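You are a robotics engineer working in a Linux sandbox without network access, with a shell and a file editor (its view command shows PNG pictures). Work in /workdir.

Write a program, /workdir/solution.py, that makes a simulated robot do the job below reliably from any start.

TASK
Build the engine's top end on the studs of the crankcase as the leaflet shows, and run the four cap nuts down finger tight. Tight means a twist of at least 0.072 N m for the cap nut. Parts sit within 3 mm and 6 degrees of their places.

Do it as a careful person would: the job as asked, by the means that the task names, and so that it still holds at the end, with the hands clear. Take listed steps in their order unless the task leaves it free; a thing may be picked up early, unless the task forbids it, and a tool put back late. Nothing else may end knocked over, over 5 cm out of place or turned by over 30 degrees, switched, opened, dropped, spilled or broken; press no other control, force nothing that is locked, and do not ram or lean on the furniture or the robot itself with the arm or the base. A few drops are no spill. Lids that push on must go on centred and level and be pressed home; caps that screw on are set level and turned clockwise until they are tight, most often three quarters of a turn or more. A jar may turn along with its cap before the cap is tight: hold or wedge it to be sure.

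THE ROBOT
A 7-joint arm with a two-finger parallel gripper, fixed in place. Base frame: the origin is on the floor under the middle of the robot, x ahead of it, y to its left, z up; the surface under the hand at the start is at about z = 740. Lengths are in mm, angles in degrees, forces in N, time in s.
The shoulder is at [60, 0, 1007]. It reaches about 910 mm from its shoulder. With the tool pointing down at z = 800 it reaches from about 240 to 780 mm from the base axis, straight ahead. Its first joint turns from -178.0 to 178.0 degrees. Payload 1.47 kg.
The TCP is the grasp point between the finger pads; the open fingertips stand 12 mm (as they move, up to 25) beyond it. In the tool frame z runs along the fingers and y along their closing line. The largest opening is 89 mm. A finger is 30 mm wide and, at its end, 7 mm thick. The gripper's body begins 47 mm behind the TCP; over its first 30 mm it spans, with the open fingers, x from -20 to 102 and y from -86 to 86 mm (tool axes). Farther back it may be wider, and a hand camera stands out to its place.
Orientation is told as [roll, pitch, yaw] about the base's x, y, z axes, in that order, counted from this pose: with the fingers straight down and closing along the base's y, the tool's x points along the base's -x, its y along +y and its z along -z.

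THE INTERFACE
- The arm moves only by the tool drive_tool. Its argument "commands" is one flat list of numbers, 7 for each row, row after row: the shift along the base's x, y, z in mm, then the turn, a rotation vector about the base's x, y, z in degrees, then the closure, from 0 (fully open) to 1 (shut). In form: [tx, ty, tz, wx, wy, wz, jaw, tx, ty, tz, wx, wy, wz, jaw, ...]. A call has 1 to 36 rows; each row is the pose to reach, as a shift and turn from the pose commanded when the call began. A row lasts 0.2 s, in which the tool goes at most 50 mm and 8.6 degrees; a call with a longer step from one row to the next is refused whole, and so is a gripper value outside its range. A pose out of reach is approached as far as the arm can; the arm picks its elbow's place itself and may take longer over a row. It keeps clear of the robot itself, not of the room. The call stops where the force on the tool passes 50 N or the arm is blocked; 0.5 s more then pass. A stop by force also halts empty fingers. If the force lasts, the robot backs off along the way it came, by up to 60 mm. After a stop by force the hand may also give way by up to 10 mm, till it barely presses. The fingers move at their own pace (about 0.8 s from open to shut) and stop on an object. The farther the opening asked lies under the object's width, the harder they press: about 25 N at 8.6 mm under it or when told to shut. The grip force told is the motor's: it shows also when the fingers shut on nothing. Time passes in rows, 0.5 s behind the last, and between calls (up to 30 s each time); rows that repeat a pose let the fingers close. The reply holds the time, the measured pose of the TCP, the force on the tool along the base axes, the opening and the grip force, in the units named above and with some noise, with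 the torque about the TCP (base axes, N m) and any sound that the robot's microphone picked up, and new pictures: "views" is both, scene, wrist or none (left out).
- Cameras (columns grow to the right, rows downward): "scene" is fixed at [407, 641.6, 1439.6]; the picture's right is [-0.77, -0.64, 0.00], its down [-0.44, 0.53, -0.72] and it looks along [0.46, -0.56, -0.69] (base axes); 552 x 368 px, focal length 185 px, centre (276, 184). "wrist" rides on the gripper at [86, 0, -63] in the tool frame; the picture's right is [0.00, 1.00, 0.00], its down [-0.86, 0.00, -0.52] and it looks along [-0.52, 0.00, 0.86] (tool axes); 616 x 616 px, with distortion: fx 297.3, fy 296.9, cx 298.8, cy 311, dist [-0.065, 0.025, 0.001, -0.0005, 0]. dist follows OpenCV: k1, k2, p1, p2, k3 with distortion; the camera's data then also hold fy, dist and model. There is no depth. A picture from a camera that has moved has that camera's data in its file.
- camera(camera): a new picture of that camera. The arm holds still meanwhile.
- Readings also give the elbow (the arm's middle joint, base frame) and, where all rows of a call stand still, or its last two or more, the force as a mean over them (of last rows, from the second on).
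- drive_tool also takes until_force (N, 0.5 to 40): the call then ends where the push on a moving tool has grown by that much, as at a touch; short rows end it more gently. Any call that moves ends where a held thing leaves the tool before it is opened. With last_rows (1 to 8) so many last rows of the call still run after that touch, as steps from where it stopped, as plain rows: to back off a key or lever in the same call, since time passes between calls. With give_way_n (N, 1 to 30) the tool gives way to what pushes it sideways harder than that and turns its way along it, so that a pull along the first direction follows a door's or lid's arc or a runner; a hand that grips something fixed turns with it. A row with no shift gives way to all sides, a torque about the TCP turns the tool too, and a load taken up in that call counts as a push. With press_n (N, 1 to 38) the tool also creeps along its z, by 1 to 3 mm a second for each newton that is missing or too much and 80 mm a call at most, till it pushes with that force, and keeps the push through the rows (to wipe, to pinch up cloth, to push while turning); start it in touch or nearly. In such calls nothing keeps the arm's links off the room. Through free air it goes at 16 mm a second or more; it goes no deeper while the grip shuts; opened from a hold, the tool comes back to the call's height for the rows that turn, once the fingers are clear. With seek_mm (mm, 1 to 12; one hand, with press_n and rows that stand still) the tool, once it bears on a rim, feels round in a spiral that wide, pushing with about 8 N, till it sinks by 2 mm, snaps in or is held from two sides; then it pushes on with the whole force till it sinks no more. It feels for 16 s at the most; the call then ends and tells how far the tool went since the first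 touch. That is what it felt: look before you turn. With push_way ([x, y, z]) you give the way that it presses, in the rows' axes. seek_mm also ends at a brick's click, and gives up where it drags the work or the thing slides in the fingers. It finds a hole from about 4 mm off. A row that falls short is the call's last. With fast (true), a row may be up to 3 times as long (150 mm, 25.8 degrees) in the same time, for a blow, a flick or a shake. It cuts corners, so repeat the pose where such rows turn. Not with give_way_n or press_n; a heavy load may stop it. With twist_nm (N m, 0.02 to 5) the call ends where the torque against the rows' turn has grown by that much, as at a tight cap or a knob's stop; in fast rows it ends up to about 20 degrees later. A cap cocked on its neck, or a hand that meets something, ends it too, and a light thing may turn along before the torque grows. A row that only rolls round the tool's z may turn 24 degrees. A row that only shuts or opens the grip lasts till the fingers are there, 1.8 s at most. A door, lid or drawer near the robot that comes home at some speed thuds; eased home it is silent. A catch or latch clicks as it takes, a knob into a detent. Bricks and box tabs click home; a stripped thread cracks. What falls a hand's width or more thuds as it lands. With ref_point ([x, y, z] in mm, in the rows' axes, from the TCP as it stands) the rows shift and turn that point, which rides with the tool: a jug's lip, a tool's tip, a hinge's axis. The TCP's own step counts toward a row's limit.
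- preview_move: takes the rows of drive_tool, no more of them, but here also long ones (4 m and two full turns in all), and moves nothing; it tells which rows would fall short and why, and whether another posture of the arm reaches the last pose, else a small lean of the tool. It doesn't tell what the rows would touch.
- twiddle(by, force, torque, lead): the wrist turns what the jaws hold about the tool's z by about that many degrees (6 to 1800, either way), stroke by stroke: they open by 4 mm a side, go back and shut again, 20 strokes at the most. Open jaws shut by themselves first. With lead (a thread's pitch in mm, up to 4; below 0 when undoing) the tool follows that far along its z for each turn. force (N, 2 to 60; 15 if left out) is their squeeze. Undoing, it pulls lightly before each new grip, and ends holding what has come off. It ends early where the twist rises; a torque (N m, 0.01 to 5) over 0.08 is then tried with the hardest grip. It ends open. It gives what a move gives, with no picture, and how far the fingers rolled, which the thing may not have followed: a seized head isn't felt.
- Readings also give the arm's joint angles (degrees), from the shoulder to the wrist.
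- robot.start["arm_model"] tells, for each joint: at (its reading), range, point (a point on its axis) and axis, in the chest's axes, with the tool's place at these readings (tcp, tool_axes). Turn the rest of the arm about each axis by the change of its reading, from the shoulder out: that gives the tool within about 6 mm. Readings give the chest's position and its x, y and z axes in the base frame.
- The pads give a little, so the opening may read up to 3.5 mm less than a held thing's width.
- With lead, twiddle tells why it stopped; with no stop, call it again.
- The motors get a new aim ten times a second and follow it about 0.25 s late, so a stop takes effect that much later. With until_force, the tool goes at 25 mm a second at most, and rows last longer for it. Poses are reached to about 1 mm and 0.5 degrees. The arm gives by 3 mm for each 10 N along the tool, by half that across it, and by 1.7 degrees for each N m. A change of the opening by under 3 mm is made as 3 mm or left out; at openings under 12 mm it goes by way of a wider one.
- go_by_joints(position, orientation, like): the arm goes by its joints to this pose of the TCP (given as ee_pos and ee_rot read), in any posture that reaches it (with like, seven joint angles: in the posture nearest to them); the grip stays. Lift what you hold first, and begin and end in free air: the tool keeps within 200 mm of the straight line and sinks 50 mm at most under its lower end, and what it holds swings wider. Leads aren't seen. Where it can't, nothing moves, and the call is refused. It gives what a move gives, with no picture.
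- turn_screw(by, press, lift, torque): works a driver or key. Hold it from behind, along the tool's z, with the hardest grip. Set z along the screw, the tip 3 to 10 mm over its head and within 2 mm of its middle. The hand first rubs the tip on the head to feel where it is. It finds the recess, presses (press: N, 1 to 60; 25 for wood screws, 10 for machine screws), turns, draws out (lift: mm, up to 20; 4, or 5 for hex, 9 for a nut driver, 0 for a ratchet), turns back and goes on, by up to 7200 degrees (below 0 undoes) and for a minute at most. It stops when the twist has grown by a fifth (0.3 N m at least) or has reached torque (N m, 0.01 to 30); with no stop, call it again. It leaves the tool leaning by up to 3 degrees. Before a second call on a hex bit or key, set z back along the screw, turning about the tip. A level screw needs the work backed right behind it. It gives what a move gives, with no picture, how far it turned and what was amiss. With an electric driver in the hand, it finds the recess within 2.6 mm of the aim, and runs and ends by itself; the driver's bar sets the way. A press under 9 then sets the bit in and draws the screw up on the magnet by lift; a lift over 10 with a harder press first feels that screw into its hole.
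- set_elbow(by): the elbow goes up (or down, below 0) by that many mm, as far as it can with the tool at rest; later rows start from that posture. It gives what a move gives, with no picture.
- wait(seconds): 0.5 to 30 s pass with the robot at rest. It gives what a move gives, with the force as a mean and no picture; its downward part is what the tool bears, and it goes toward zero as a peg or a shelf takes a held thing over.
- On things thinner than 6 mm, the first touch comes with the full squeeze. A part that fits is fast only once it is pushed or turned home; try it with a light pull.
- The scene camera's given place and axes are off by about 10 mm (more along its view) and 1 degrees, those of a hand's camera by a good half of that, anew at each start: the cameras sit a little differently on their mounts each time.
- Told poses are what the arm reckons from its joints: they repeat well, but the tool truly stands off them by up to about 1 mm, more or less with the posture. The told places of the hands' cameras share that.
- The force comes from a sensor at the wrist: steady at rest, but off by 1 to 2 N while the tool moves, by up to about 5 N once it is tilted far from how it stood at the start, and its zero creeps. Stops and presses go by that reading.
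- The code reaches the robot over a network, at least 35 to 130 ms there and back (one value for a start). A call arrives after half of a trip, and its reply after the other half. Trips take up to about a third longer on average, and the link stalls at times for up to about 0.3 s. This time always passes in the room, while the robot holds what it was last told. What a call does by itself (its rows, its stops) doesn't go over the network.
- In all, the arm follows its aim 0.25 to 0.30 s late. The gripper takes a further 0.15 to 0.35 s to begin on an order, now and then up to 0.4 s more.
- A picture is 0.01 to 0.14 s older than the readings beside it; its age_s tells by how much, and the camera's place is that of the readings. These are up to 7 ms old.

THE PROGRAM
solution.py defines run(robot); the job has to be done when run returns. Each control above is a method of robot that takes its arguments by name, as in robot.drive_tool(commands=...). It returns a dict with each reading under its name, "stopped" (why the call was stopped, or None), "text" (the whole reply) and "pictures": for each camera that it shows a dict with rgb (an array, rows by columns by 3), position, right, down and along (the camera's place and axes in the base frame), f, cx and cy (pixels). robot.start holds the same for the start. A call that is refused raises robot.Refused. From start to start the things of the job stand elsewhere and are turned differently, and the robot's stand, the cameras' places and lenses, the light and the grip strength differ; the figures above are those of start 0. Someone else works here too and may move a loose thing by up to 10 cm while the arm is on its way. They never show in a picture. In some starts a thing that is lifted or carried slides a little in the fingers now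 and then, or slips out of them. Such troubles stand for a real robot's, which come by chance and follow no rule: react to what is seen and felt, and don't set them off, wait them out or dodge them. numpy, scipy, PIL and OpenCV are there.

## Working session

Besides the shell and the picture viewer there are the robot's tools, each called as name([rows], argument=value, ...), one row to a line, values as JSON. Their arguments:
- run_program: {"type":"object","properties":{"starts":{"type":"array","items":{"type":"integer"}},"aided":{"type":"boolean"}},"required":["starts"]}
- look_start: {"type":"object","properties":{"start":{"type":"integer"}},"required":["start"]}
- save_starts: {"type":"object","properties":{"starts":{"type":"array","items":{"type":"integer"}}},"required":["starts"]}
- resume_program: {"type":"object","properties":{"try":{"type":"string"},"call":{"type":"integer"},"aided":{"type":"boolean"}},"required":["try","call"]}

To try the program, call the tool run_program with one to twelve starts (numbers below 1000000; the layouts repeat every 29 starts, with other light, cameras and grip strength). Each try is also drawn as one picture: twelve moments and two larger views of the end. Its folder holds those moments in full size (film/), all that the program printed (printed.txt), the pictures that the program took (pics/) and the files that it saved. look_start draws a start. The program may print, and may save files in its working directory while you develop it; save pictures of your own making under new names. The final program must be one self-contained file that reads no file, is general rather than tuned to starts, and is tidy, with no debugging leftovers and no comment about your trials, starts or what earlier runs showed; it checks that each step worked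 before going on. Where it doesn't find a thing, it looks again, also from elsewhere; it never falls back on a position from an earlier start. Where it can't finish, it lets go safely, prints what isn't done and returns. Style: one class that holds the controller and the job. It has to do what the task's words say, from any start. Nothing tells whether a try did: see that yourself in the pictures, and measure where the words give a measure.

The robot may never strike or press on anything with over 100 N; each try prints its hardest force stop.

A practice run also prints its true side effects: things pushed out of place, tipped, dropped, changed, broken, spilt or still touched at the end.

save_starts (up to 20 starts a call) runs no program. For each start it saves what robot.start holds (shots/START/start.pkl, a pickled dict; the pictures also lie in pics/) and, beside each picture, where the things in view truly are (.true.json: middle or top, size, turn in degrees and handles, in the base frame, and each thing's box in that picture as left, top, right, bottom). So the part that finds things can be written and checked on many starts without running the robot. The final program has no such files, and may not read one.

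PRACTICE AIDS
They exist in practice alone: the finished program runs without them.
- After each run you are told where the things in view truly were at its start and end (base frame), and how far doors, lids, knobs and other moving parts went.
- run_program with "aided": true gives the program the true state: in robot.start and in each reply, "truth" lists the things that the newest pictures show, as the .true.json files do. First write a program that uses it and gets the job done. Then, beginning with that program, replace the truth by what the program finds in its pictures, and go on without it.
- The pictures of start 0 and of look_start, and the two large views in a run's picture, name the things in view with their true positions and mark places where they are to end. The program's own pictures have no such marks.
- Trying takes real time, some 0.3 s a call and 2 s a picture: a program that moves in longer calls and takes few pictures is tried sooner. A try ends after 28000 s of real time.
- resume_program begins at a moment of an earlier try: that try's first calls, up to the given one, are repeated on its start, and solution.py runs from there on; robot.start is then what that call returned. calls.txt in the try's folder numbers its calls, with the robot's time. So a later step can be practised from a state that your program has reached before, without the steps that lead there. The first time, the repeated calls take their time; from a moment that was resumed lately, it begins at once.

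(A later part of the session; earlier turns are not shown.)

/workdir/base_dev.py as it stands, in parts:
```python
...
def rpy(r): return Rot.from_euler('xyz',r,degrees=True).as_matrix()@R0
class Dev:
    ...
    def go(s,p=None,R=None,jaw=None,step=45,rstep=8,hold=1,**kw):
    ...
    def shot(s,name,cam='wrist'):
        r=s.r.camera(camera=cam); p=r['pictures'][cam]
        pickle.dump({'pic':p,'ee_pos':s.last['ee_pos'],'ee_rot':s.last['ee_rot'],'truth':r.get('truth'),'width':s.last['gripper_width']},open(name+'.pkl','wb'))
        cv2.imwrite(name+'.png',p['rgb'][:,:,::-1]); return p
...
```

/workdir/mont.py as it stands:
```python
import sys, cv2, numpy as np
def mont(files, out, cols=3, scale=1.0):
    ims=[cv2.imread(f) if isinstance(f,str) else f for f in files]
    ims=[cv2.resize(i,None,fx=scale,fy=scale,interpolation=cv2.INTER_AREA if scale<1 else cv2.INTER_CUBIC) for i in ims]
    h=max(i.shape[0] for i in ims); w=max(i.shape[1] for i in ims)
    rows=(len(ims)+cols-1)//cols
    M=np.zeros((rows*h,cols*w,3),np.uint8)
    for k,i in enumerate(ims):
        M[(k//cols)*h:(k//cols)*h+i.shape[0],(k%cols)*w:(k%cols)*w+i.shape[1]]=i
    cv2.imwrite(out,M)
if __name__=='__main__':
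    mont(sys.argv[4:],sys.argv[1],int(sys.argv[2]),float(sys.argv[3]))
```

View /workdir/v/a.png

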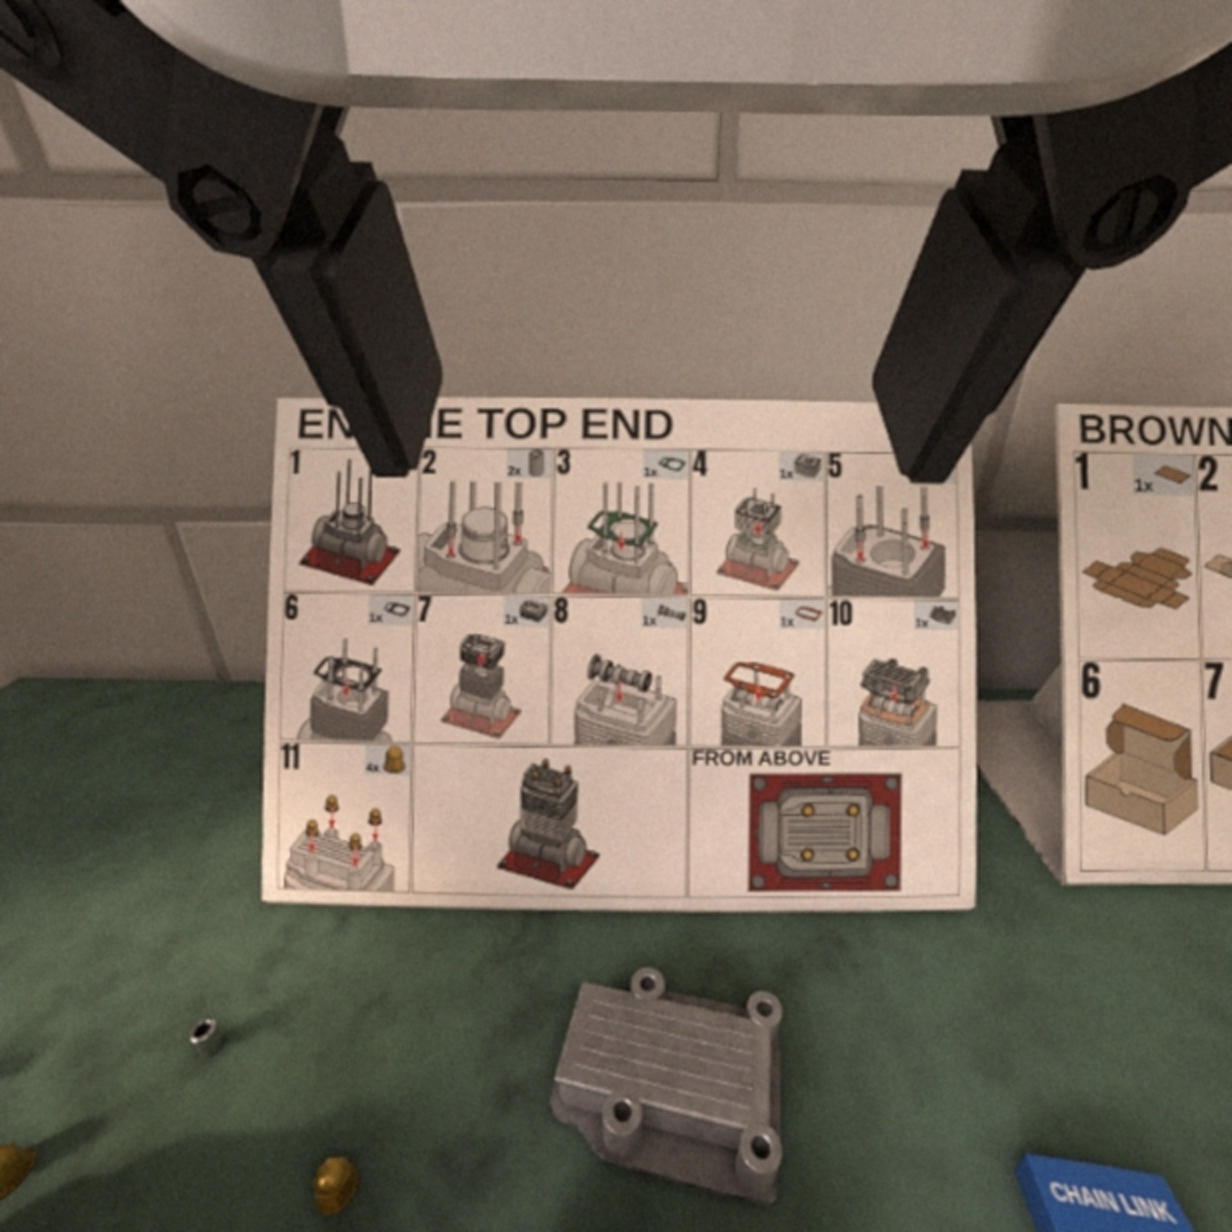

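```bash
cd /workdir/runs/003_start0; python3 - <<'E'
import cv2,sys
sys.path.insert(0,'/workdir')
from mont import mont
L=[cv2.rotate(cv2.imread(f'leaf{i}.png'),cv2.ROTATE_180)[200:480,110:510] for i in (0,1,2,5,4,3)]
mont(L,'/workdir/v/a.png',2,2.4)
E
```

```text
(no output)
```

View /workdir/v/a.png

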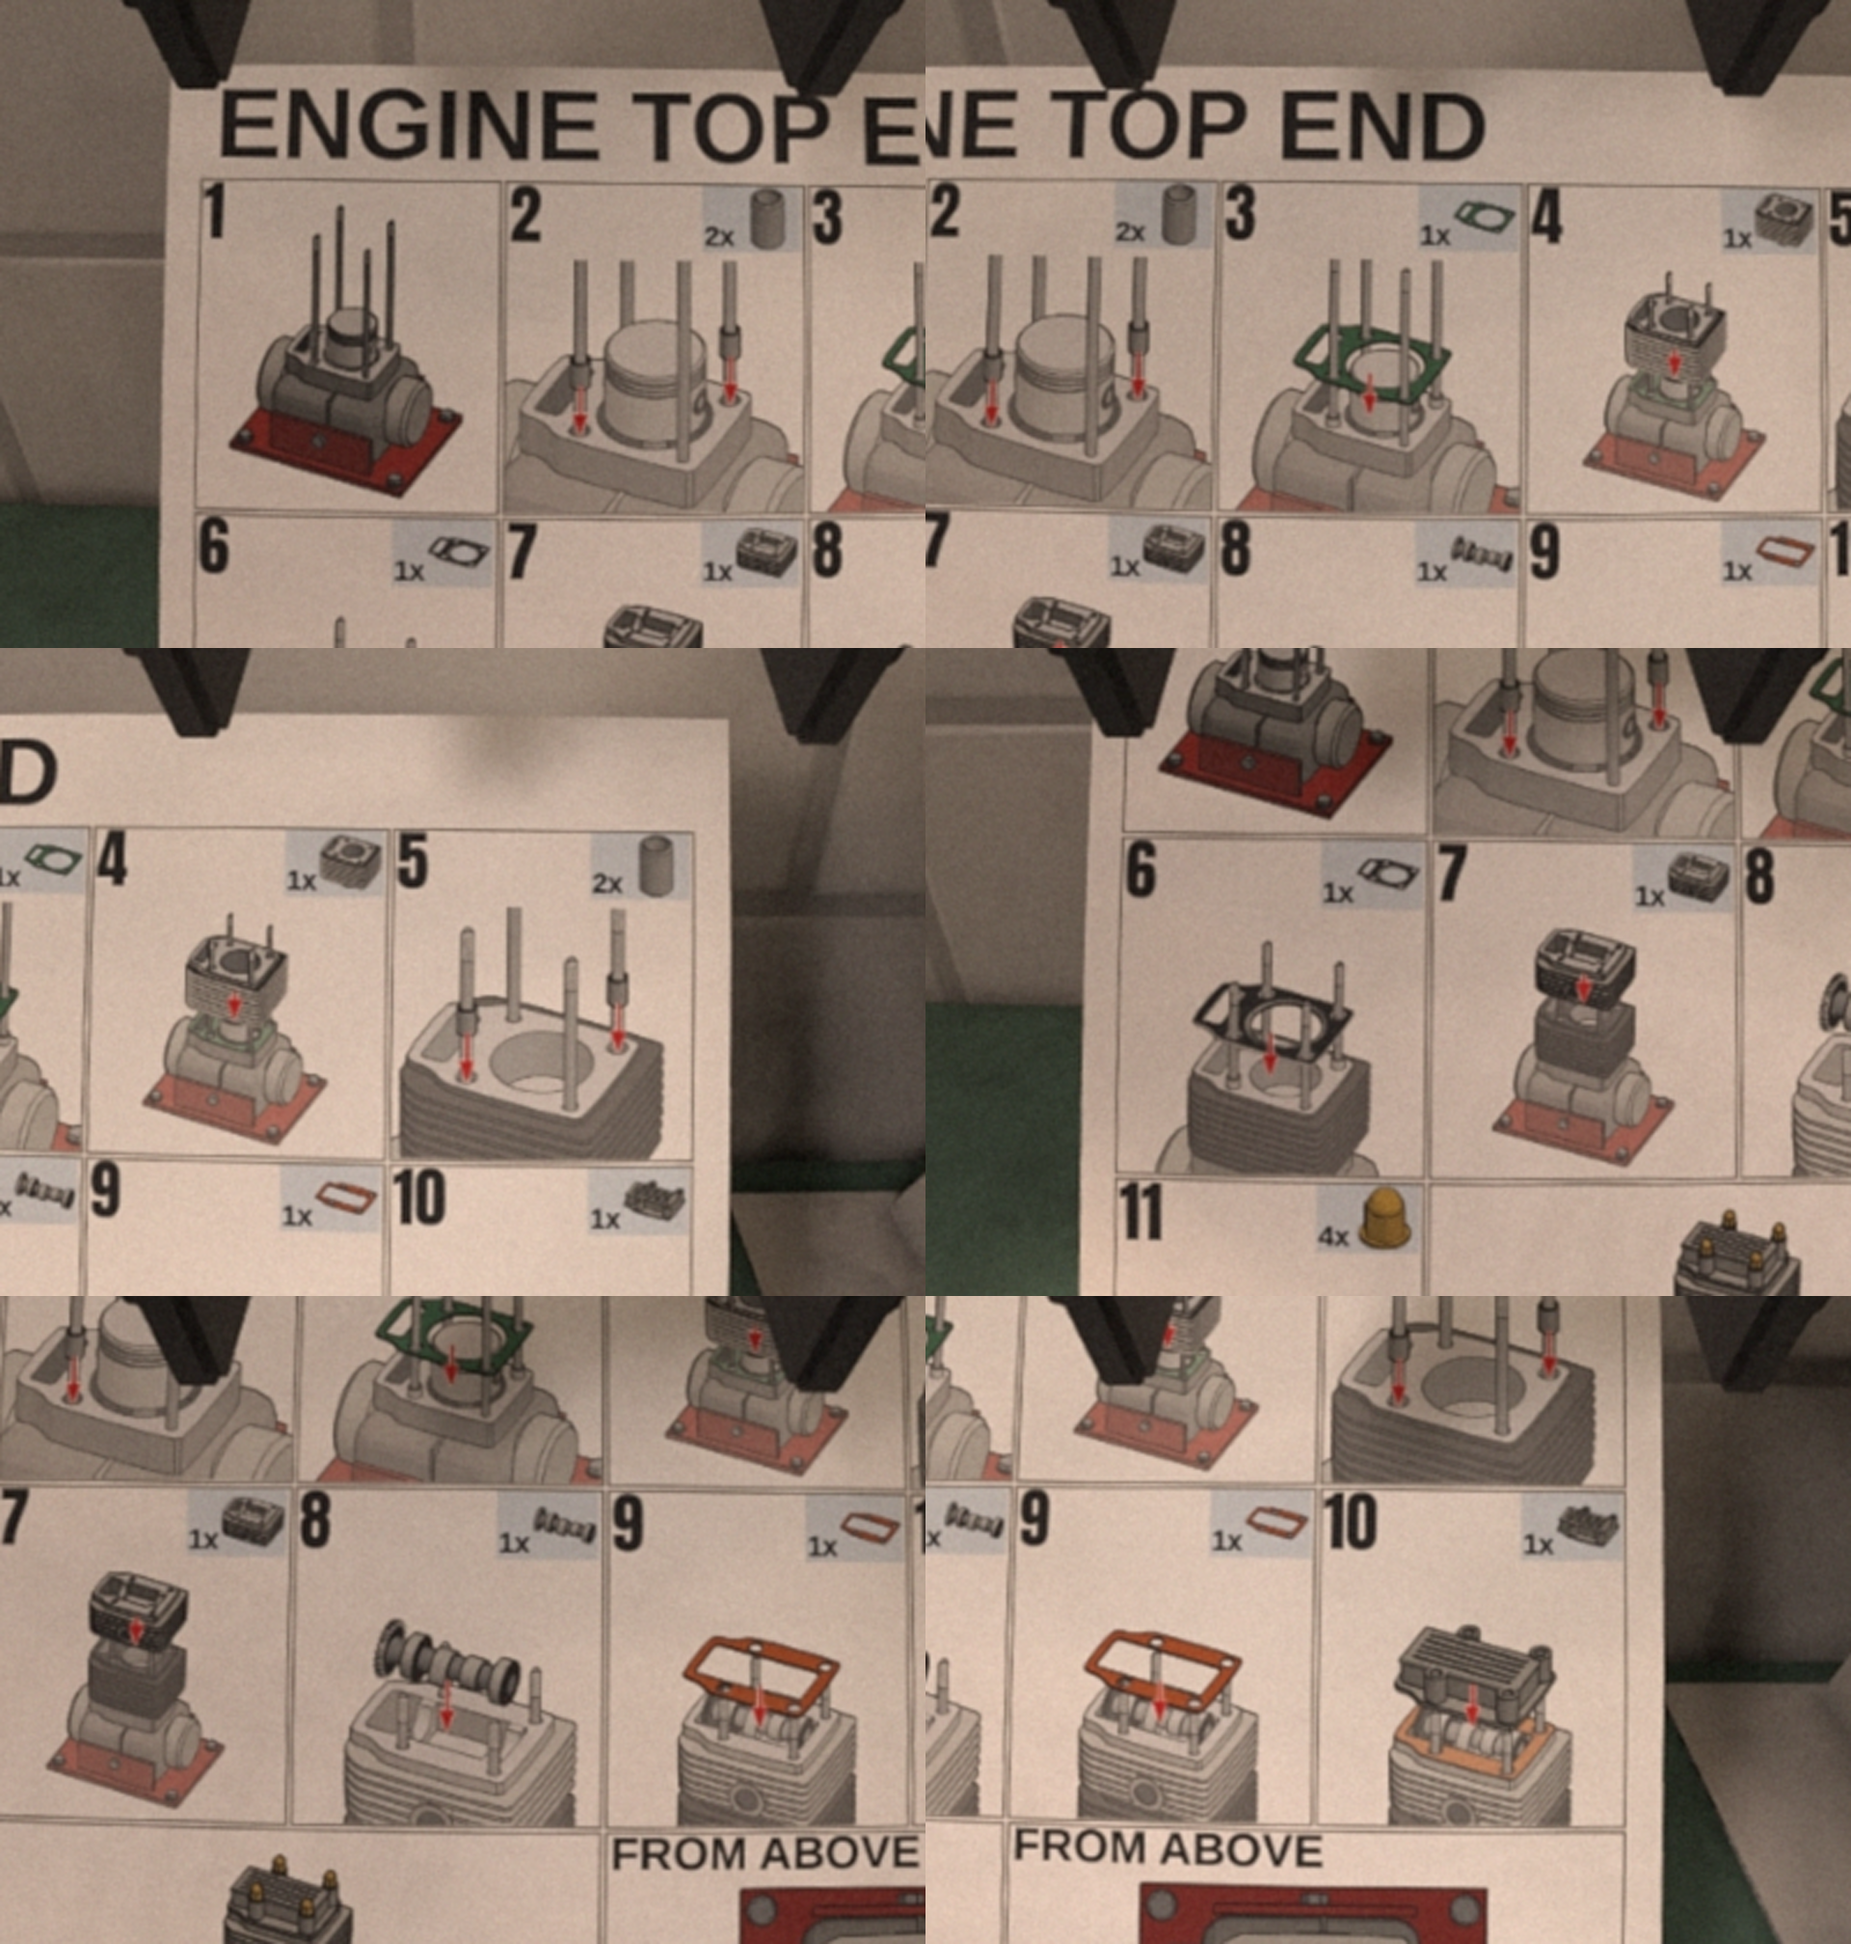

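```bash
cd /workdir; cat base_dev.py > solution.py; cat >> solution.py <<'E'
def run(robot):
    d=Dev(robot)
    def L(t,dist,yaw,tilt,name):
        R=rpy([0,-(tilt-31.2),yaw]); a=R@np.array([-.5178,0,.8555])
        c=np.array(t)-a*dist; p=c-R@np.array([86,0,-63])
        hi=1120
        d.go([d.p[0],d.p[1],max(hi,d.p[2])]); d.go([p[0],p[1],max(hi,p[2])],R); d.go(p,R,hold=2); d.shot(name)
        print(name,np.round(p),d.last['ee_pos'],d.last['ee_rot'],d.last['joint angles'])
    L([326,-33,816],150,0,0,'barrel_top')
    L([326,-33,790],190,45,45,'barrel_s')
    L([500,-31,792],150,0,0,'head_top')
    L([500,-31,780],170,0,31.2,'head_s')
    L([500,-31,780],170,90,45,'head_s2')
    L([627,-59,765],140,0,5,'cover_top')
    L([627,-59,755],150,0,40,'cover_s')
    L([493,60,755],150,20,5,'cam_top')
    L([586,77,748],130,20,31.2,'nut_s')
    L([302,451,753],140,90,0,'g1_top')
    L([414,450,753],140,90,0,'g2_top')
    L([526,448,753],140,90,0,'g3_top')
    L([414,450,753],200,90,40,'g_s')
    L([350,150,759],170,60,20,'block1')
    L([350,300,759],170,60,20,'block2')
    L([490,230,860],300,60,0,'case_top')
    L([490,230,920],270,10,45,'case_s1')
    L([490,230,920],270,100,45,'case_s2')
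    L([490,230,920],270,170,45,'case_s3')
    print(json.dumps(d.r.camera(camera='wrist')['truth']))
E
```

```text
(no output)
```

run_program(starts=[0], aided=true)

```text
start 0: the program ran to its end; ended at 123 s after 77 calls; force stops 0; side effects: none; picture: runs/004_start0/film.png
truly, at the start (base frame, mm): new cylinder barrel middle [326.0, -33.0, 778.0], turned -77.0 degrees; new cylinder head middle [500.0, -31.0, 766.0], turned -102.0 degrees; finned cam cover middle [627.0, -59.0, 752.0], turned -102.0 degrees; base gasket middle [302.0, 451.0, 753.0], turned -91.0 degrees; fire ring gasket middle [414.0, 450.0, 753.0], turned -91.0 degrees; cover gasket middle [526.0, 448.0, 753.0], turned -91.0 degrees; hollow dowel middle [635.0, 160.0, 748.0], turned -62.0 degrees; hollow dowel middle [591.0, 335.0, 748.0], turned -40.0 degrees; hollow dowel middle [613.0, 268.0, 748.0], turned 28.0 degrees; hollow dowel middle [267.0, 281.0, 748.0], turned 21.0 degrees; new camshaft middle [493.0, 78.0, 755.0], turned -14.0 degrees; cap nut middle [609.0, 471.0, 748.0], turned 132.0 degrees; cap nut middle [591.0, 211.0, 748.0], turned 117.0 degrees; cap nut middle [586.0, 77.0, 748.0], turned 155.0 degrees; spark plug box middle [365.0, -225.0, 750.0], turned -6.0 degrees; piston ring box middle [480.0, -225.0, 748.0], turned -86.0 degrees
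truly, at the end (base frame, mm): new cylinder barrel middle [326.0, -33.0, 778.0], turned -77.0 degrees; new cylinder head middle [500.0, -31.0, 766.0], turned -102.0 degrees; finned cam cover middle [627.0, -59.0, 752.0], turned -102.0 degrees; base gasket middle [302.0, 451.0, 753.0], turned -91.0 degrees; fire ring gasket middle [414.0, 450.0, 753.0], turned -91.0 degrees; cover gasket middle [526.0, 448.0, 753.0], turned -91.0 degrees; hollow dowel middle [267.0, 281.0, 748.0], turned 21.0 degrees; new camshaft middle [493.0, 78.0, 755.0], turned -14.0 degrees; dowel block middle [330.0, 207.0, 749.0], turned -90.0 degrees
truly, parts that move: brown mailer left inner wall turns from 90 (shut) to 0 (open) degrees: 0 at the start, 0 to 0 on the way, 0 at the end; brown mailer left outer wall turns from 90 (shut) to 0 (open) degrees: -0 at the start, -0 to -0 on the way, -0 at the end; brown mailer left front ear turns from 90 (shut) to 0 (open) degrees: -0 at the start, -0 to -0 on the way, -0 at the end; brown mailer left back ear turns from 90 (shut) to 0 (open) degrees: 0 at the start, 0 to 0 on the way, 0 at the end; brown mailer left lid wing turns from 90 (shut) to 0 (open) degrees: 0 at the start, 0 to 0 on the way, 0 at the end
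0.2, 53.0] [-93.5, -73.5, 92.7, 128.2, 89.5, 71.9, 84.7]
g1_top [302. 492. 795.] [239.5, 493.6, 794.9] [10.5, 15.9, 123.9] [-67.9, -51.0, 127.0, 91.8, 31.8, 75.2, 108.7]
g2_top [414. 491. 795.] [254.7, 492.3, 794.2] [10.5, 15.9, 123.8] [-67.5, -54.5, 122.9, 90.4, 35.7, 77.1, 105.3]
g3_top [526. 489. 795.] [258.1, 492.0, 792.7] [10.5, 15.9, 123.8] [-67.3, -55.7, 121.7, 90.0, 37.0, 77.7, 104.3]
g_s [414. 416. 857.] [146.1, 419.4, 854.9] [-11.5, -17.7, 124.1] [14.4, -14.1, 67.8, 150.0, 48.6, 20.6, 97.8]
block1 [357. 162. 840.] [89.4, 165.0, 948.1] [-0.6, -1.1, 92.3] [48.4, -77.6, 22.1, 166.0, 21.8, 89.4, 141.3]
block2 [357. 312. 840.] [88.9, 314.4, 948.1] [-0.6, -1.1, 92.3] [40.9, -39.8, 38.7, 147.4, 25.7, 66.4, 149.9]
case_top [ 511.  266. 1062.] [242.5, 267.8, 1170.2] [10.6, 15.7, 93.7] [28.8, -10.6, 23.6, 91.7, 1.9, 116.7, 139.7]
case_s1 [ 399.  214. 1070.] [136.8, 218.5, 1178.5] [-14.4, -20.0, 47.1] [11.9, -72.0, 27.3, 125.4, 19.3, 98.5, 169.3]
case_s2 [ 506.  139. 1070.] [242.8, 144.2, 1178.2] [-14.2, -20.0, 137.2] [42.1, -51.4, -13.9, 125.6, 11.8, 95.5, 79.9]
case_s3 [ 581.  214. 1070.] [317.3, 219.0, 1177.8] [-14.1, -20.1, -152.9] [68.2, -10.4, -34.4, 91.2, 12.0, 114.8, 14.0]
[{"name": "new cylinder barrel", "centre": [326.0, -33.0, 778.0], "size": [110.0, 92.0, 76.0], "yaw": -77.0, "tilt": 0, "foot_top_z": [740.0, 816.0]}, {"name": "new cylinder head", "centre": [500.0, -31.0, 766.0], "size": [110.0, 92.0, 52.0], "yaw": -102.0, "tilt": 0, "foot_top_z": [740.0, 792.0]}, {"name": "finned cam cover", "centre": [627.0, -59.0, 752.0], "size": [101.0, 74.0, 25.0], "yaw": -102.0, "tilt": 0, "foot_top_z": [740.0, 765.0]}, {"name": "base gasket", "centre": [302.0, 451.0, 753.0], "size": [101.0, 74.0, 1.0], "yaw": -91.0, "tilt": 0, "foot_top_z": [752.0, 753.0]}, {"name": "fire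 ring gasket", "centre": [414.0, 450.0, 753.0], "size": [101.0, 74.0, 2.0], "yaw": -91.0, "tilt": 0, "foot_top_z": [752.0, 753.0]}, {"name": "cover gasket", "centre": [526.0, 448.0, 753.0], "size": [101.0, 74.0, 1.0], "yaw": -91.0, "tilt": 0, "foot_top_z": [752.0, 753.0]}, {"name": "hollow dowel", "centre": [267.0, 281.0, 748.0], "size": [10.0, 10.0, 16.0], "yaw": 21.0, "tilt": 0, "foot_top_z": [740.0, 756.0]}, {"name": "new camshaft", "centre": [493.0, 78.0, 755.0], "size": [80.0, 32.0, 32.0], "yaw": -14.0, "tilt": 2, "foot_top_z": [737.0, 772.0]}, {"name": "dowel block", "centre": [330.0, 207.0, 749.0], "size": [290.0, 84.0, 19.0], "yaw": -90.0, "tilt": 0, "foot_top_z": [740.0, 759.0]}]
```

```bash
cd /workdir/runs/004_start0; cut -c1-250 printed.txt | head -30
```

```text
barrel_top [367. -33. 868.] [366.8, -33.3, 868.2] [0.2, 31.1, 0.0] [-103.0, -38.4, 91.0, 128.6, 27.0, 85.8, 147.1]
barrel_s [301. -58. 884.] [300.5, -58.2, 883.6] [-0.1, -13.9, 45.0] [-75.1, -67.9, 47.6, 166.2, 57.7, 82.4, 68.0]
head_top [541. -31. 844.] [534.6, -30.8, 844.1] [0.6, 30.0, 1.5] [-133.0, -76.6, 92.0, 85.5, 56.9, 112.3, 136.8]
head_s [498. -31. 862.] [491.3, -31.7, 862.3] [-0.2, -1.0, 1.3] [-104.4, -77.9, 78.7, 128.0, 74.2, 90.5, 124.9]
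head_s2 [500. -53. 860.] [493.4, -53.1, 860.1] [-0.5, -14.9, 91.1] [-115.2, -40.8, 92.3, 126.0, 57.8, 73.8, 35.9]
cover_top [664. -59. 810.] [601.2, -57.7, 810.2] [7.7, 11.7, 33.0] [-136.0, -70.8, 100.7, 88.1, 61.2, 91.3, 107.8]
cover_s [625. -59. 821.] [562.1, -57.8, 820.5] [-11.5, -17.5, 34.4] [-107.4, -69.1, 92.2, 131.1, 94.6, 64.3, 84.5]
cam_top [527.  72. 810.] [464.2, 73.7, 810.1] [7.6, 11.7, 53.3] [-95.0, -73.9, 89.5, 121.5, 64.5, 90.1, 92.7]
nut_s [604.  83. 796.] [541.0, 84.4, 796.5] [-6.6, -10.2, 53.0] [-93.5, -73.5, 92.7, 128.2, 89.5, 71.9, 84.7]
g1_top [302. 492. 795.] [239.5, 493.6, 794.9] [10.5, 15.9, 123.9] [-67.9, -51.0, 127.0, 91.8, 31.8, 75.2, 108.7]
g2_top [414. 491. 795.] [254.7, 492.3, 794.2] [10.5, 15.9, 123.8] [-67.5, -54.5, 122.9, 90.4, 35.7, 77.1, 105.3]
g3_top [526. 489. 795.] [258.1, 492.0, 792.7] [10.5, 15.9, 123.8] [-67.3, -55.7, 121.7, 90.0, 37.0, 77.7, 104.3]
g_s [414. 416. 857.] [146.1, 419.4, 854.9] [-11.5, -17.7, 124.1] [14.4, -14.1, 67.8, 150.0, 48.6, 20.6, 97.8]
block1 [357. 162. 840.] [89.4, 165.0, 948.1] [-0.6, -1.1, 92.3] [48.4, -77.6, 22.1, 166.0, 21.8, 89.4, 141.3]
block2 [357. 312. 840.] [88.9, 314.4, 948.1] [-0.6, -1.1, 92.3] [40.9, -39.8, 38.7, 147.4, 25.7, 66.4, 149.9]
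case_top [ 511.  266. 1062.] [242.5, 267.8, 1170.2] [10.6, 15.7, 93.7] [28.8, -10.6, 23.6, 91.7, 1.9, 116.7, 139.7]
case_s1 [ 399.  214. 1070.] [136.8, 218.5, 1178.5] [-14.4, -20.0, 47.1] [11.9, -72.0, 27.3, 125.4, 19.3, 98.5, 169.3]
case_s2 [ 506.  139. 1070.] [242.8, 144.2, 1178.2] [-14.2, -20.0, 137.2] [42.1, -51.4, -13.9, 125.6, 11.8, 95.5, 79.9]
case_s3 [ 581.  214. 1070.] [317.3, 219.0, 1177.8] [-14.1, -20.1, -152.9] [68.2, -10.4, -34.4, 91.2, 12.0, 114.8, 14.0]
[{"name": "new cylinder barrel", "centre": [326.0, -33.0, 778.0], "size": [110.0, 92.0, 76.0], "yaw": -77.0, "tilt": 0, "foot_top_z": [740.0, 816.0]}, {"name": "new cylinder head", "centre": [500.0, -31.0, 766.0], "size": [110.0, 92.0, 52.0], "yaw": 
```

```bash
cd /workdir/runs/004_start0; python3 ../../mont.py ../../v/a.png 3 1 barrel_top.png barrel_s.png head_top.png head_s2.png cam_top.png g1_top.png
```

```text
(no output)
```

View /workdir/v/a.png

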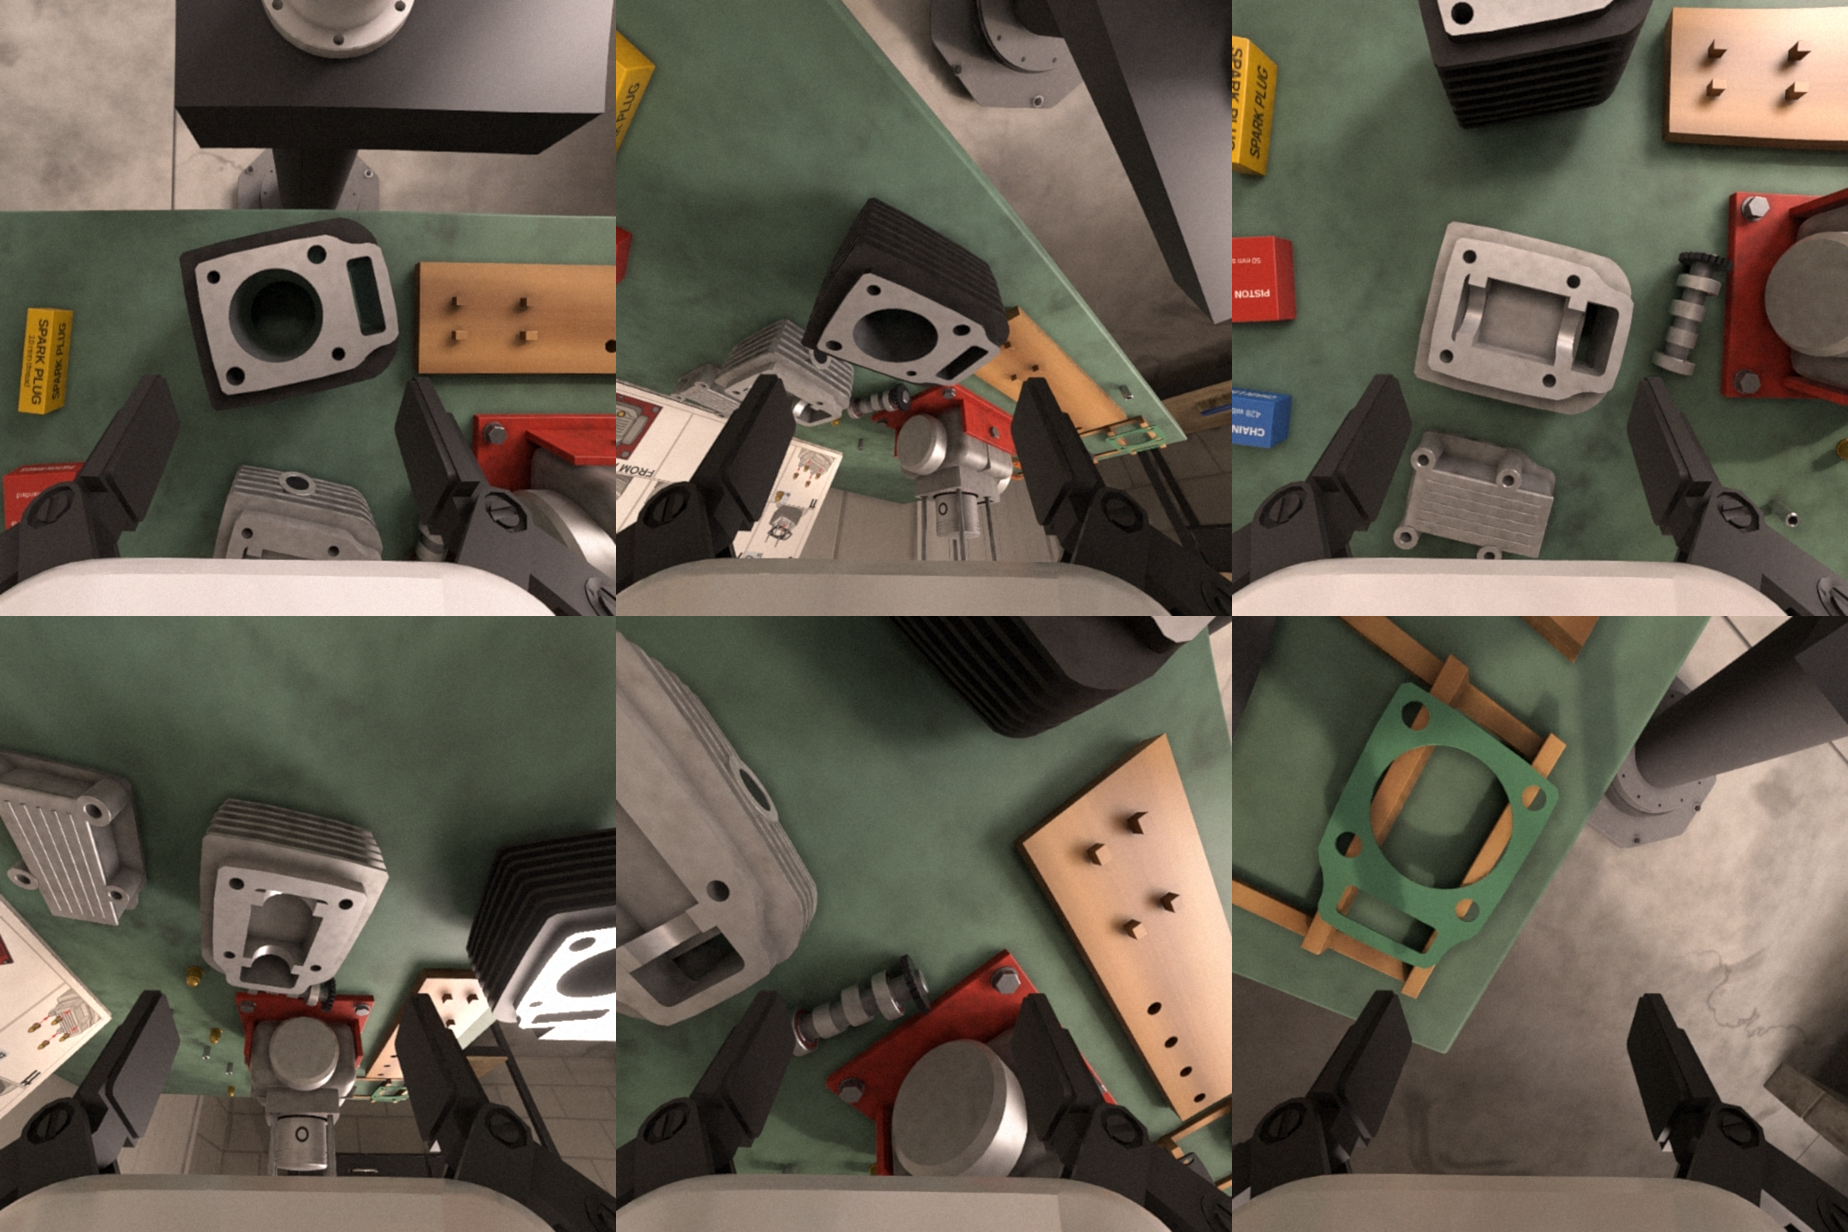

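```bash
cd /workdir; cat > base_dev.py <<'E'
import numpy as np, cv2, pickle, json, time
from scipy.spatial.transform import Rotation as Rot
R0=np.diag([-1.,1.,-1.])
def rpy(r): return Rot.from_euler('xyz',r,degrees=True).as_matrix()@R0
def to_rpy(R): return Rot.from_matrix(R@R0).as_euler('xyz',degrees=True)
def rv(w): return Rot.from_rotvec(np.asarray(w,float),degrees=True).as_matrix()
def axrot(a,t):
    K=np.array([[0,-a[2],a[1]],[a[2],0,-a[0]],[-a[1],a[0],0]]); return np.eye(3)+np.sin(t)*K+(1-np.cos(t))*K@K
class Kin:
    def __init__(s,start):
        m=start['arm_model']; s.at=np.array(m['at']); s.rng=np.array(m['range']); s.pt=np.array(m['point'])+start['chest position']
        s.ax=np.array(m['axis']); s.ax/=np.linalg.norm(s.ax,axis=1)[:,None]; s.tcp=np.array(m['tcp'])+start['chest position']; s.R=rpy(start['ee_rot'])
    def fk(s,q):
        R=np.eye(3); t=np.zeros(3); P=[];A=[]
        for i in range(7):
            P.append(R@s.pt[i]+t); A.append(R@s.ax[i]); M=axrot(s.ax[i],np.radians(q[i]-s.at[i]))
            t=t+R@(s.pt[i]-M@s.pt[i]); R=R@M
        return R@s.tcp+t,R@s.R,np.array(P),np.array(A)
    def ik(s,p,R,q0=None,free=False):
        if q0 is None:
            az=np.degrees(np.arctan2(p[1],p[0]-60)); yaw=to_rpy(R)[2]
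            q0=[az,0,0,90,0,90,(az-yaw)%360-180]
        q=np.array(q0,float); W=np.array([1,1,1 if free else .05,1,1,1,1])
        for it in range(60):
            x,Q,P,A=s.fk(q); e=np.r_[(p-x)/300,Rot.from_matrix(R@Q.T).as_rotvec()]
            if np.abs(e).max()<2e-4: return q
            J=np.vstack([np.cross(A,x-P).T/300,A.T])*W
            dq=W*(J.T@np.linalg.solve(J@J.T+1e-4*np.eye(6),e)); dq*=min(1,.4/np.abs(dq).max())
            q=np.clip(q+np.degrees(dq),s.rng[:,0]+3,s.rng[:,1]-3)
        return None
class Dev:
    def __init__(s,robot):
        s.r=robot; s.take(robot.start); s.jaw=0.; s.n=0
        if 'arm_model' in robot.start: s.k=Kin(robot.start)
    def take(s,r):
        s.last=r; s.p=np.array(r['ee_pos'],float); s.R=rpy(r['ee_rot']); s.q=np.array(r['joint angles']); s.f=np.array(r['wrist_force']); s.w=r['gripper_width']; return r
    def go(s,p=None,R=None,jaw=None,step=45,rstep=8,hold=1,**kw):
        p=s.p if p is None else np.array(p,float); R=s.R if R is None else R
        if jaw is not None: s.jaw=jaw
        while True:
            d=p-s.p; w=Rot.from_matrix(R@s.R.T).as_rotvec(degrees=True)
            n=max(1,int(np.ceil(max(np.linalg.norm(d)/step,np.linalg.norm(w)/rstep))))
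            m=min(n,32)
            rows=[list(d*(k+1)/n)+list(w*(k+1)/n)+[s.jaw] for k in range(m)]
            if m==n: rows+= [rows[-1]]*hold
            s.take(s.r.drive_tool(commands=[float(x) for r in rows for x in r],**kw))
            if s.last['stopped']:
                print('STOP',s.last['stopped'],s.p,s.f); break
            if m==n: break
        return s.last
    def joints(s,p,R):
        q=s.k.ik(np.array(p,float),R)
        if q is None: print('no ik',p,to_rpy(R)); return False
        try: s.take(s.r.go_by_joints(position=[float(x) for x in p],orientation=[float(x) for x in to_rpy(R)],like=[float(x) for x in q]))
        except s.r.Refused as e: print('refused',e); return False
        return True
    def hop(s,p,R,hi=1130):
        if s.k.ik(np.array(p,float),R) is None: print('no ik low',p,to_rpy(R)); return False
        if s.p[2]<hi-5: s.go([s.p[0],s.p[1],hi])
        if not s.joints([p[0],p[1],max(hi,p[2])],R): return False
        s.go(p,R,hold=2); return True
    def shot(s,name,cam='wrist'):
        r=s.r.camera(camera=cam); p=r['pictures'][cam]
        pickle.dump({'pic':p,'ee_pos':s.last['ee_pos'],'ee_rot':s.last['ee_rot'],'truth':r.get('truth'),'width':s.last['gripper_width'],'q':s.q},open(name+'.pkl','wb'))
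        cv2.imwrite(name+'.png',p['rgb'][:,:,::-1]); s.truth=r.get('truth'); return p
    def look(s,t,dist,yaw,tilt,name):
        R=rpy([0,-(tilt-31.2),yaw]); a=R@np.array([-.5178,0,.8555])
        c=np.array(t)-a*dist; p=c-R@np.array([86,0,-63])
        if s.hop(p,R):
            s.shot(name); print(name,np.round(p),s.last['ee_pos'],s.last['ee_rot'],s.last['joint angles'])
E
cat base_dev.py > solution.py; cat >> solution.py <<'E'
def run(robot):
    d=Dev(robot); L=d.look; t0=time.time()
    d.joints([420,0,1150],rpy([0,0,180])); print(d.last['text'])
    print(d.r.camera(camera='wrist').keys())
    for i,y in enumerate((180,90,270)):
        L([326,-33,816],150,y,0,f'barrel_top{i}')
    L([326,-33,790],190,167,65,'barrel_s')
    L([326,-33,790],190,103,60,'barrel_s2')
    for i,y in enumerate((180,90,270)):
        L([500,-31,792],150,y,0,f'head_top{i}')
    L([500,-31,770],190,78,55,'head_s')
    L([500,-31,770],190,168,45,'head_s2')
    L([627,-59,765],150,180,0,'cover_top')
    L([627,-59,755],160,90,45,'cover_s')
    L([493,70,755],170,180,0,'cam_top')
    L([586,77,748],150,100,40,'nut_s')
    L([302,451,753],140,180,0,'g1_top')
    L([414,450,753],140,180,0,'g2_top')
    L([526,448,753],140,180,0,'g3_top')
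    L([414,450,753],200,270,45,'g_s')
    L([330,207,759],260,270,10,'block1')
    L([490,230,860],330,200,0,'case_top')
    L([490,230,860],330,110,0,'case_top2')
    L([490,230,920],270,90,55,'case_s1')
    L([490,230,920],270,180,50,'case_s2')
    L([490,230,920],270,270,55,'case_s3')
    L([490,230,920],270,135,50,'case_s4')
    L([490,230,920],270,225,50,'case_s5')
    print(time.time()-t0)
E
```

```text
(no output)
```

run_program(starts=[0], aided=true)

```text
start 0: the program ran to its end; ended at 145 s after 85 calls; force stops 0; side effects: none; picture: runs/005_start0/film.png
truly, at the start (base frame, mm): new cylinder barrel middle [326.0, -33.0, 778.0], turned -77.0 degrees; new cylinder head middle [500.0, -31.0, 766.0], turned -102.0 degrees; finned cam cover middle [627.0, -59.0, 752.0], turned -102.0 degrees; base gasket middle [302.0, 451.0, 753.0], turned -91.0 degrees; fire ring gasket middle [414.0, 450.0, 753.0], turned -91.0 degrees; cover gasket middle [526.0, 448.0, 753.0], turned -91.0 degrees; hollow dowel middle [635.0, 160.0, 748.0], turned -62.0 degrees; hollow dowel middle [591.0, 335.0, 748.0], turned -40.0 degrees; hollow dowel middle [613.0, 268.0, 748.0], turned 28.0 degrees; hollow dowel middle [267.0, 281.0, 748.0], turned 21.0 degrees; new camshaft middle [493.0, 78.0, 755.0], turned -14.0 degrees; cap nut middle [609.0, 471.0, 748.0], turned 132.0 degrees; cap nut middle [591.0, 211.0, 748.0], turned 117.0 degrees; cap nut middle [586.0, 77.0, 748.0], turned 155.0 degrees; spark plug box middle [365.0, -225.0, 750.0], turned -6.0 degrees; piston ring box middle [480.0, -225.0, 748.0], turned -86.0 degrees
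truly, at the end (base frame, mm): new cylinder barrel middle [326.0, -33.0, 778.0], turned -77.0 degrees; new cylinder head middle [500.0, -31.0, 766.0], turned -102.0 degrees; finned cam cover middle [627.0, -59.0, 752.0], turned -102.0 degrees; base gasket middle [302.0, 451.0, 753.0], turned -91.0 degrees; fire ring gasket middle [414.0, 450.0, 753.0], turned -91.0 degrees; cover gasket middle [526.0, 448.0, 753.0], turned -91.0 degrees; hollow dowel middle [635.0, 160.0, 748.0], turned -62.0 degrees; hollow dowel middle [591.0, 335.0, 748.0], turned -40.0 degrees; hollow dowel middle [613.0, 268.0, 748.0], turned 28.0 degrees; hollow dowel middle [267.0, 281.0, 748.0], turned 21.0 degrees; new camshaft middle [493.0, 78.0, 755.0], turned -14.0 degrees; cap nut middle [609.0, 471.0, 748.0], turned 132.0 degrees; cap nut middle [591.0, 211.0, 748.0], turned 117.0 degrees; cap nut middle [586.0, 77.0, 748.0], turned 155.0 degrees; top end leaflet middle [807.0, -34.0, 873.0], turned -90.0 degrees; dowel block middle [330.0, 207.0, 749.0], turned -90.0 degrees
truly, parts that move: brown mailer left inner wall turns from 90 (shut) to 0 (open) degrees: 0 at the start, 0 to 0 on the way, 0 at the end; brown mailer left outer wall turns from 90 (shut) to 0 (open) degrees: -0 at the start, -0 to -0 on the way, -0 at the end; brown mailer left front ear turns from 90 (shut) to 0 (open) degrees: -0 at the start, -0 to -0 on the way, -0 at the end; brown mailer left back ear turns from 90 (shut) to 0 (open) degrees: 0 at the start, 0 to 0 on the way, 0 at the end; brown mailer left lid wing turns from 90 (shut) to 0 (open) degrees: 0 at the start, 0 to 0 on the way, 0 at the end
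 -141.5]
barrel_s [390. -48. 866.] [388.7, -48.1, 865.8] [-0.1, -33.9, 166.8] [-13.9, 9.8, 4.3, 122.7, 1.5, 81.4, 3.1]
barrel_s2 [339. -90. 871.] [339.5, -90.2, 871.7] [0.0, -28.7, 103.0] [-33.6, -9.8, 1.3, 144.5, 21.6, 68.1, 32.5]
head_top0 [459. -31. 844.] [458.7, -30.3, 844.1] [0.2, 31.3, -179.9] [18.3, -9.5, -21.4, 166.7, 10.3, -9.2, -14.4]
head_top1 [500.  10. 844.] [500.2, 9.3, 843.3] [0.1, 31.2, 89.9] [12.6, 11.3, 1.6, 127.1, -37.3, 56.5, 129.5]
head_top2 [500. -72. 844.] [499.7, -71.4, 842.8] [0.0, 31.3, -90.0] [-8.2, 15.0, -14.6, 122.1, 37.0, 62.5, -135.7]
head_s [489. -81. 856.] [489.2, -81.5, 855.5] [0.1, -23.8, 78.0] [-19.9, 6.1, -0.7, 130.5, 30.7, 51.5, 60.3]
head_s2 [535. -38. 864.] [534.7, -38.8, 863.7] [-0.1, -13.8, 167.9] [-5.7, 18.3, 0.3, 109.3, 1.7, 66.1, 5.9]
cover_top [586. -59. 817.] [586.2, -59.1, 816.5] [0.1, 31.4, -179.9] [-21.1, 17.5, 21.4, 137.4, 44.1, -7.3, -47.8]
cover_s [627. -74. 827.] [626.8, -73.2, 827.7] [-0.1, -13.9, 90.2] [-11.0, 30.5, -1.1, 99.1, 17.4, 54.5, 67.2]
cam_top [452.  70. 827.] [451.8, 69.8, 827.1] [0.4, 31.2, -179.9] [-56.4, -11.9, 64.5, 165.9, -23.4, -12.7, 34.7]
nut_s [586.  75. 814.] [585.4, 75.6, 813.8] [0.2, -8.8, 100.3] [5.6, 23.8, -0.2, 112.4, 12.5, 45.6, 76.2]
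g1_top [261. 451. 795.] [261.0, 450.0, 794.2] [0.0, 31.2, -179.9] [76.0, 18.8, -1.5, 127.7, -53.9, 37.5, 119.5]
g2_top [373. 450. 795.] [372.3, 449.4, 794.3] [0.0, 31.4, -180.0] [64.4, 24.3, -3.3, 120.4, -55.8, 31.8, 109.2]
g3_top [485. 448. 795.] [484.6, 448.1, 794.1] [0.0, 31.3, 180.0] [56.2, 32.9, -6.1, 108.2, -49.9, 27.5, 94.3]
no ik [np.float64(414.0), np.float64(492.83858471945786), 1130] [  0.  -13.8 -90. ]
block1 [330. 195. 925.] [329.8, 194.9, 924.6] [0.0, 21.2, -90.0] [25.1, -31.4, 0.6, 156.6, 26.3, 48.4, -80.8]
case_top [ 451.  216. 1092.] [451.3, 215.5, 1091.4] [-0.1, 31.3, -160.1] [30.3, -28.8, 0.5, 135.6, -7.8, 42.6, 15.2]
case_top2 [ 476.  269. 1092.] [475.7, 267.7, 1091.3] [0.3, 31.4, 110.4] [43.6, 12.6, 3.8, 83.9, -28.7, 98.2, 116.6]
case_s1 [ 490.  113. 1052.] [490.3, 113.1, 1051.3] [0.1, -23.8, 89.8] [2.9, -9.2, 0.1, 116.1, 24.9, 73.4, 85.9]
no ik low [ 595.0712129   230.         1061.68304796] [  0.  -18.8 180. ]
no ik [np.float64(490.0), np.float64(347.01987649608395), 1130] [  0.  -23.8 -90. ]
case_s4 [ 564.  156. 1062.] [563.5, 156.9, 1061.7] [0.0, -18.9, 135.0] [10.0, 19.1, 0.0, 76.6, 15.5, 95.2, 54.9]
no ik low [ 564.29656715  304.29656715 1061.68304796] [-1.27222187e-14 -1.88000000e+01 -1.35000000e+02]
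98.156085729599
```

```bash
cd /workdir/runs; cut -c1-200 $(ls -d 005*)/printed.txt | head -20
```

```text
t: 3.5
ee_pos: [419.9, -0.1, 1150.0]
ee_rot: [-0.1, -0.1, -180.0]
wrist_force: [0.2, -0.1, -0.2]
ft_torque: [0.01, 0.02, 0.0]
gripper_width: 88.8
gripper_force: 0.0
joint angles: [-0.4, -20.5, 0.2, 107.2, 0.2, 93.3, -0.2]
elbow: [6.9, 1.0, 1300.0]
chest position: [0.1, -0.2, 1007.0]
chest axes: [[1.0, 0.0, 0.0], [0.0, 1.0, 0.0], [0.0, 0.0, 1.0]]
dict_keys(['stopped', 'text', 'taken', 'truth', 'pictures'])
no ik low [285.03470133 -33.         867.56150531] [  0.   31.2 180. ]
barrel_top1 [326.   8. 868.] [325.4, 8.2, 868.0] [0.1, 31.2, 90.0] [23.7, -22.7, -0.2, 158.5, -32.6, 62.1, 133.6]
barrel_top2 [326. -74. 868.] [325.6, -74.2, 867.2] [0.2, 31.5, -90.0] [-33.6, -15.3, -1.3, 151.8, 27.9, 65.4, -141.5]
barrel_s [390. -48. 866.] [388.7, -48.1, 865.8] [-0.1, -33.9, 166.8] [-13.9, 9.8, 4.3, 122.7, 1.5, 81.4, 3.1]
barrel_s2 [339. -90. 871.] [339.5, -90.2, 871.7] [0.0, -28.7, 103.0] [-33.6, -9.8, 1.3, 144.5, 21.6, 68.1, 32.5]
head_top0 [459. -31. 844.] [458.7, -30.3, 844.1] [0.2, 31.3, -179.9] [18.3, -9.5, -21.4, 166.7, 10.3, -9.2, -14.4]
head_top1 [500.  10. 844.] [500.2, 9.3, 843.3] [0.1, 31.2, 89.9] [12.6, 11.3, 1.6, 127.1, -37.3, 56.5, 129.5]
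head_top2 [500. -72. 844.] [499.7, -71.4, 842.8] [0.0, 31.3, -90.0] [-8.2, 15.0, -14.6, 122.1, 37.0, 62.5, -135.7]
```

```bash
cd /workdir/runs/005_start0; python3 ../../mont.py ../../v/a.png 3 1 case_top.png case_s1.png case_s4.png barrel_s.png head_s.png nut_s.png
```

```text
(no output)
```

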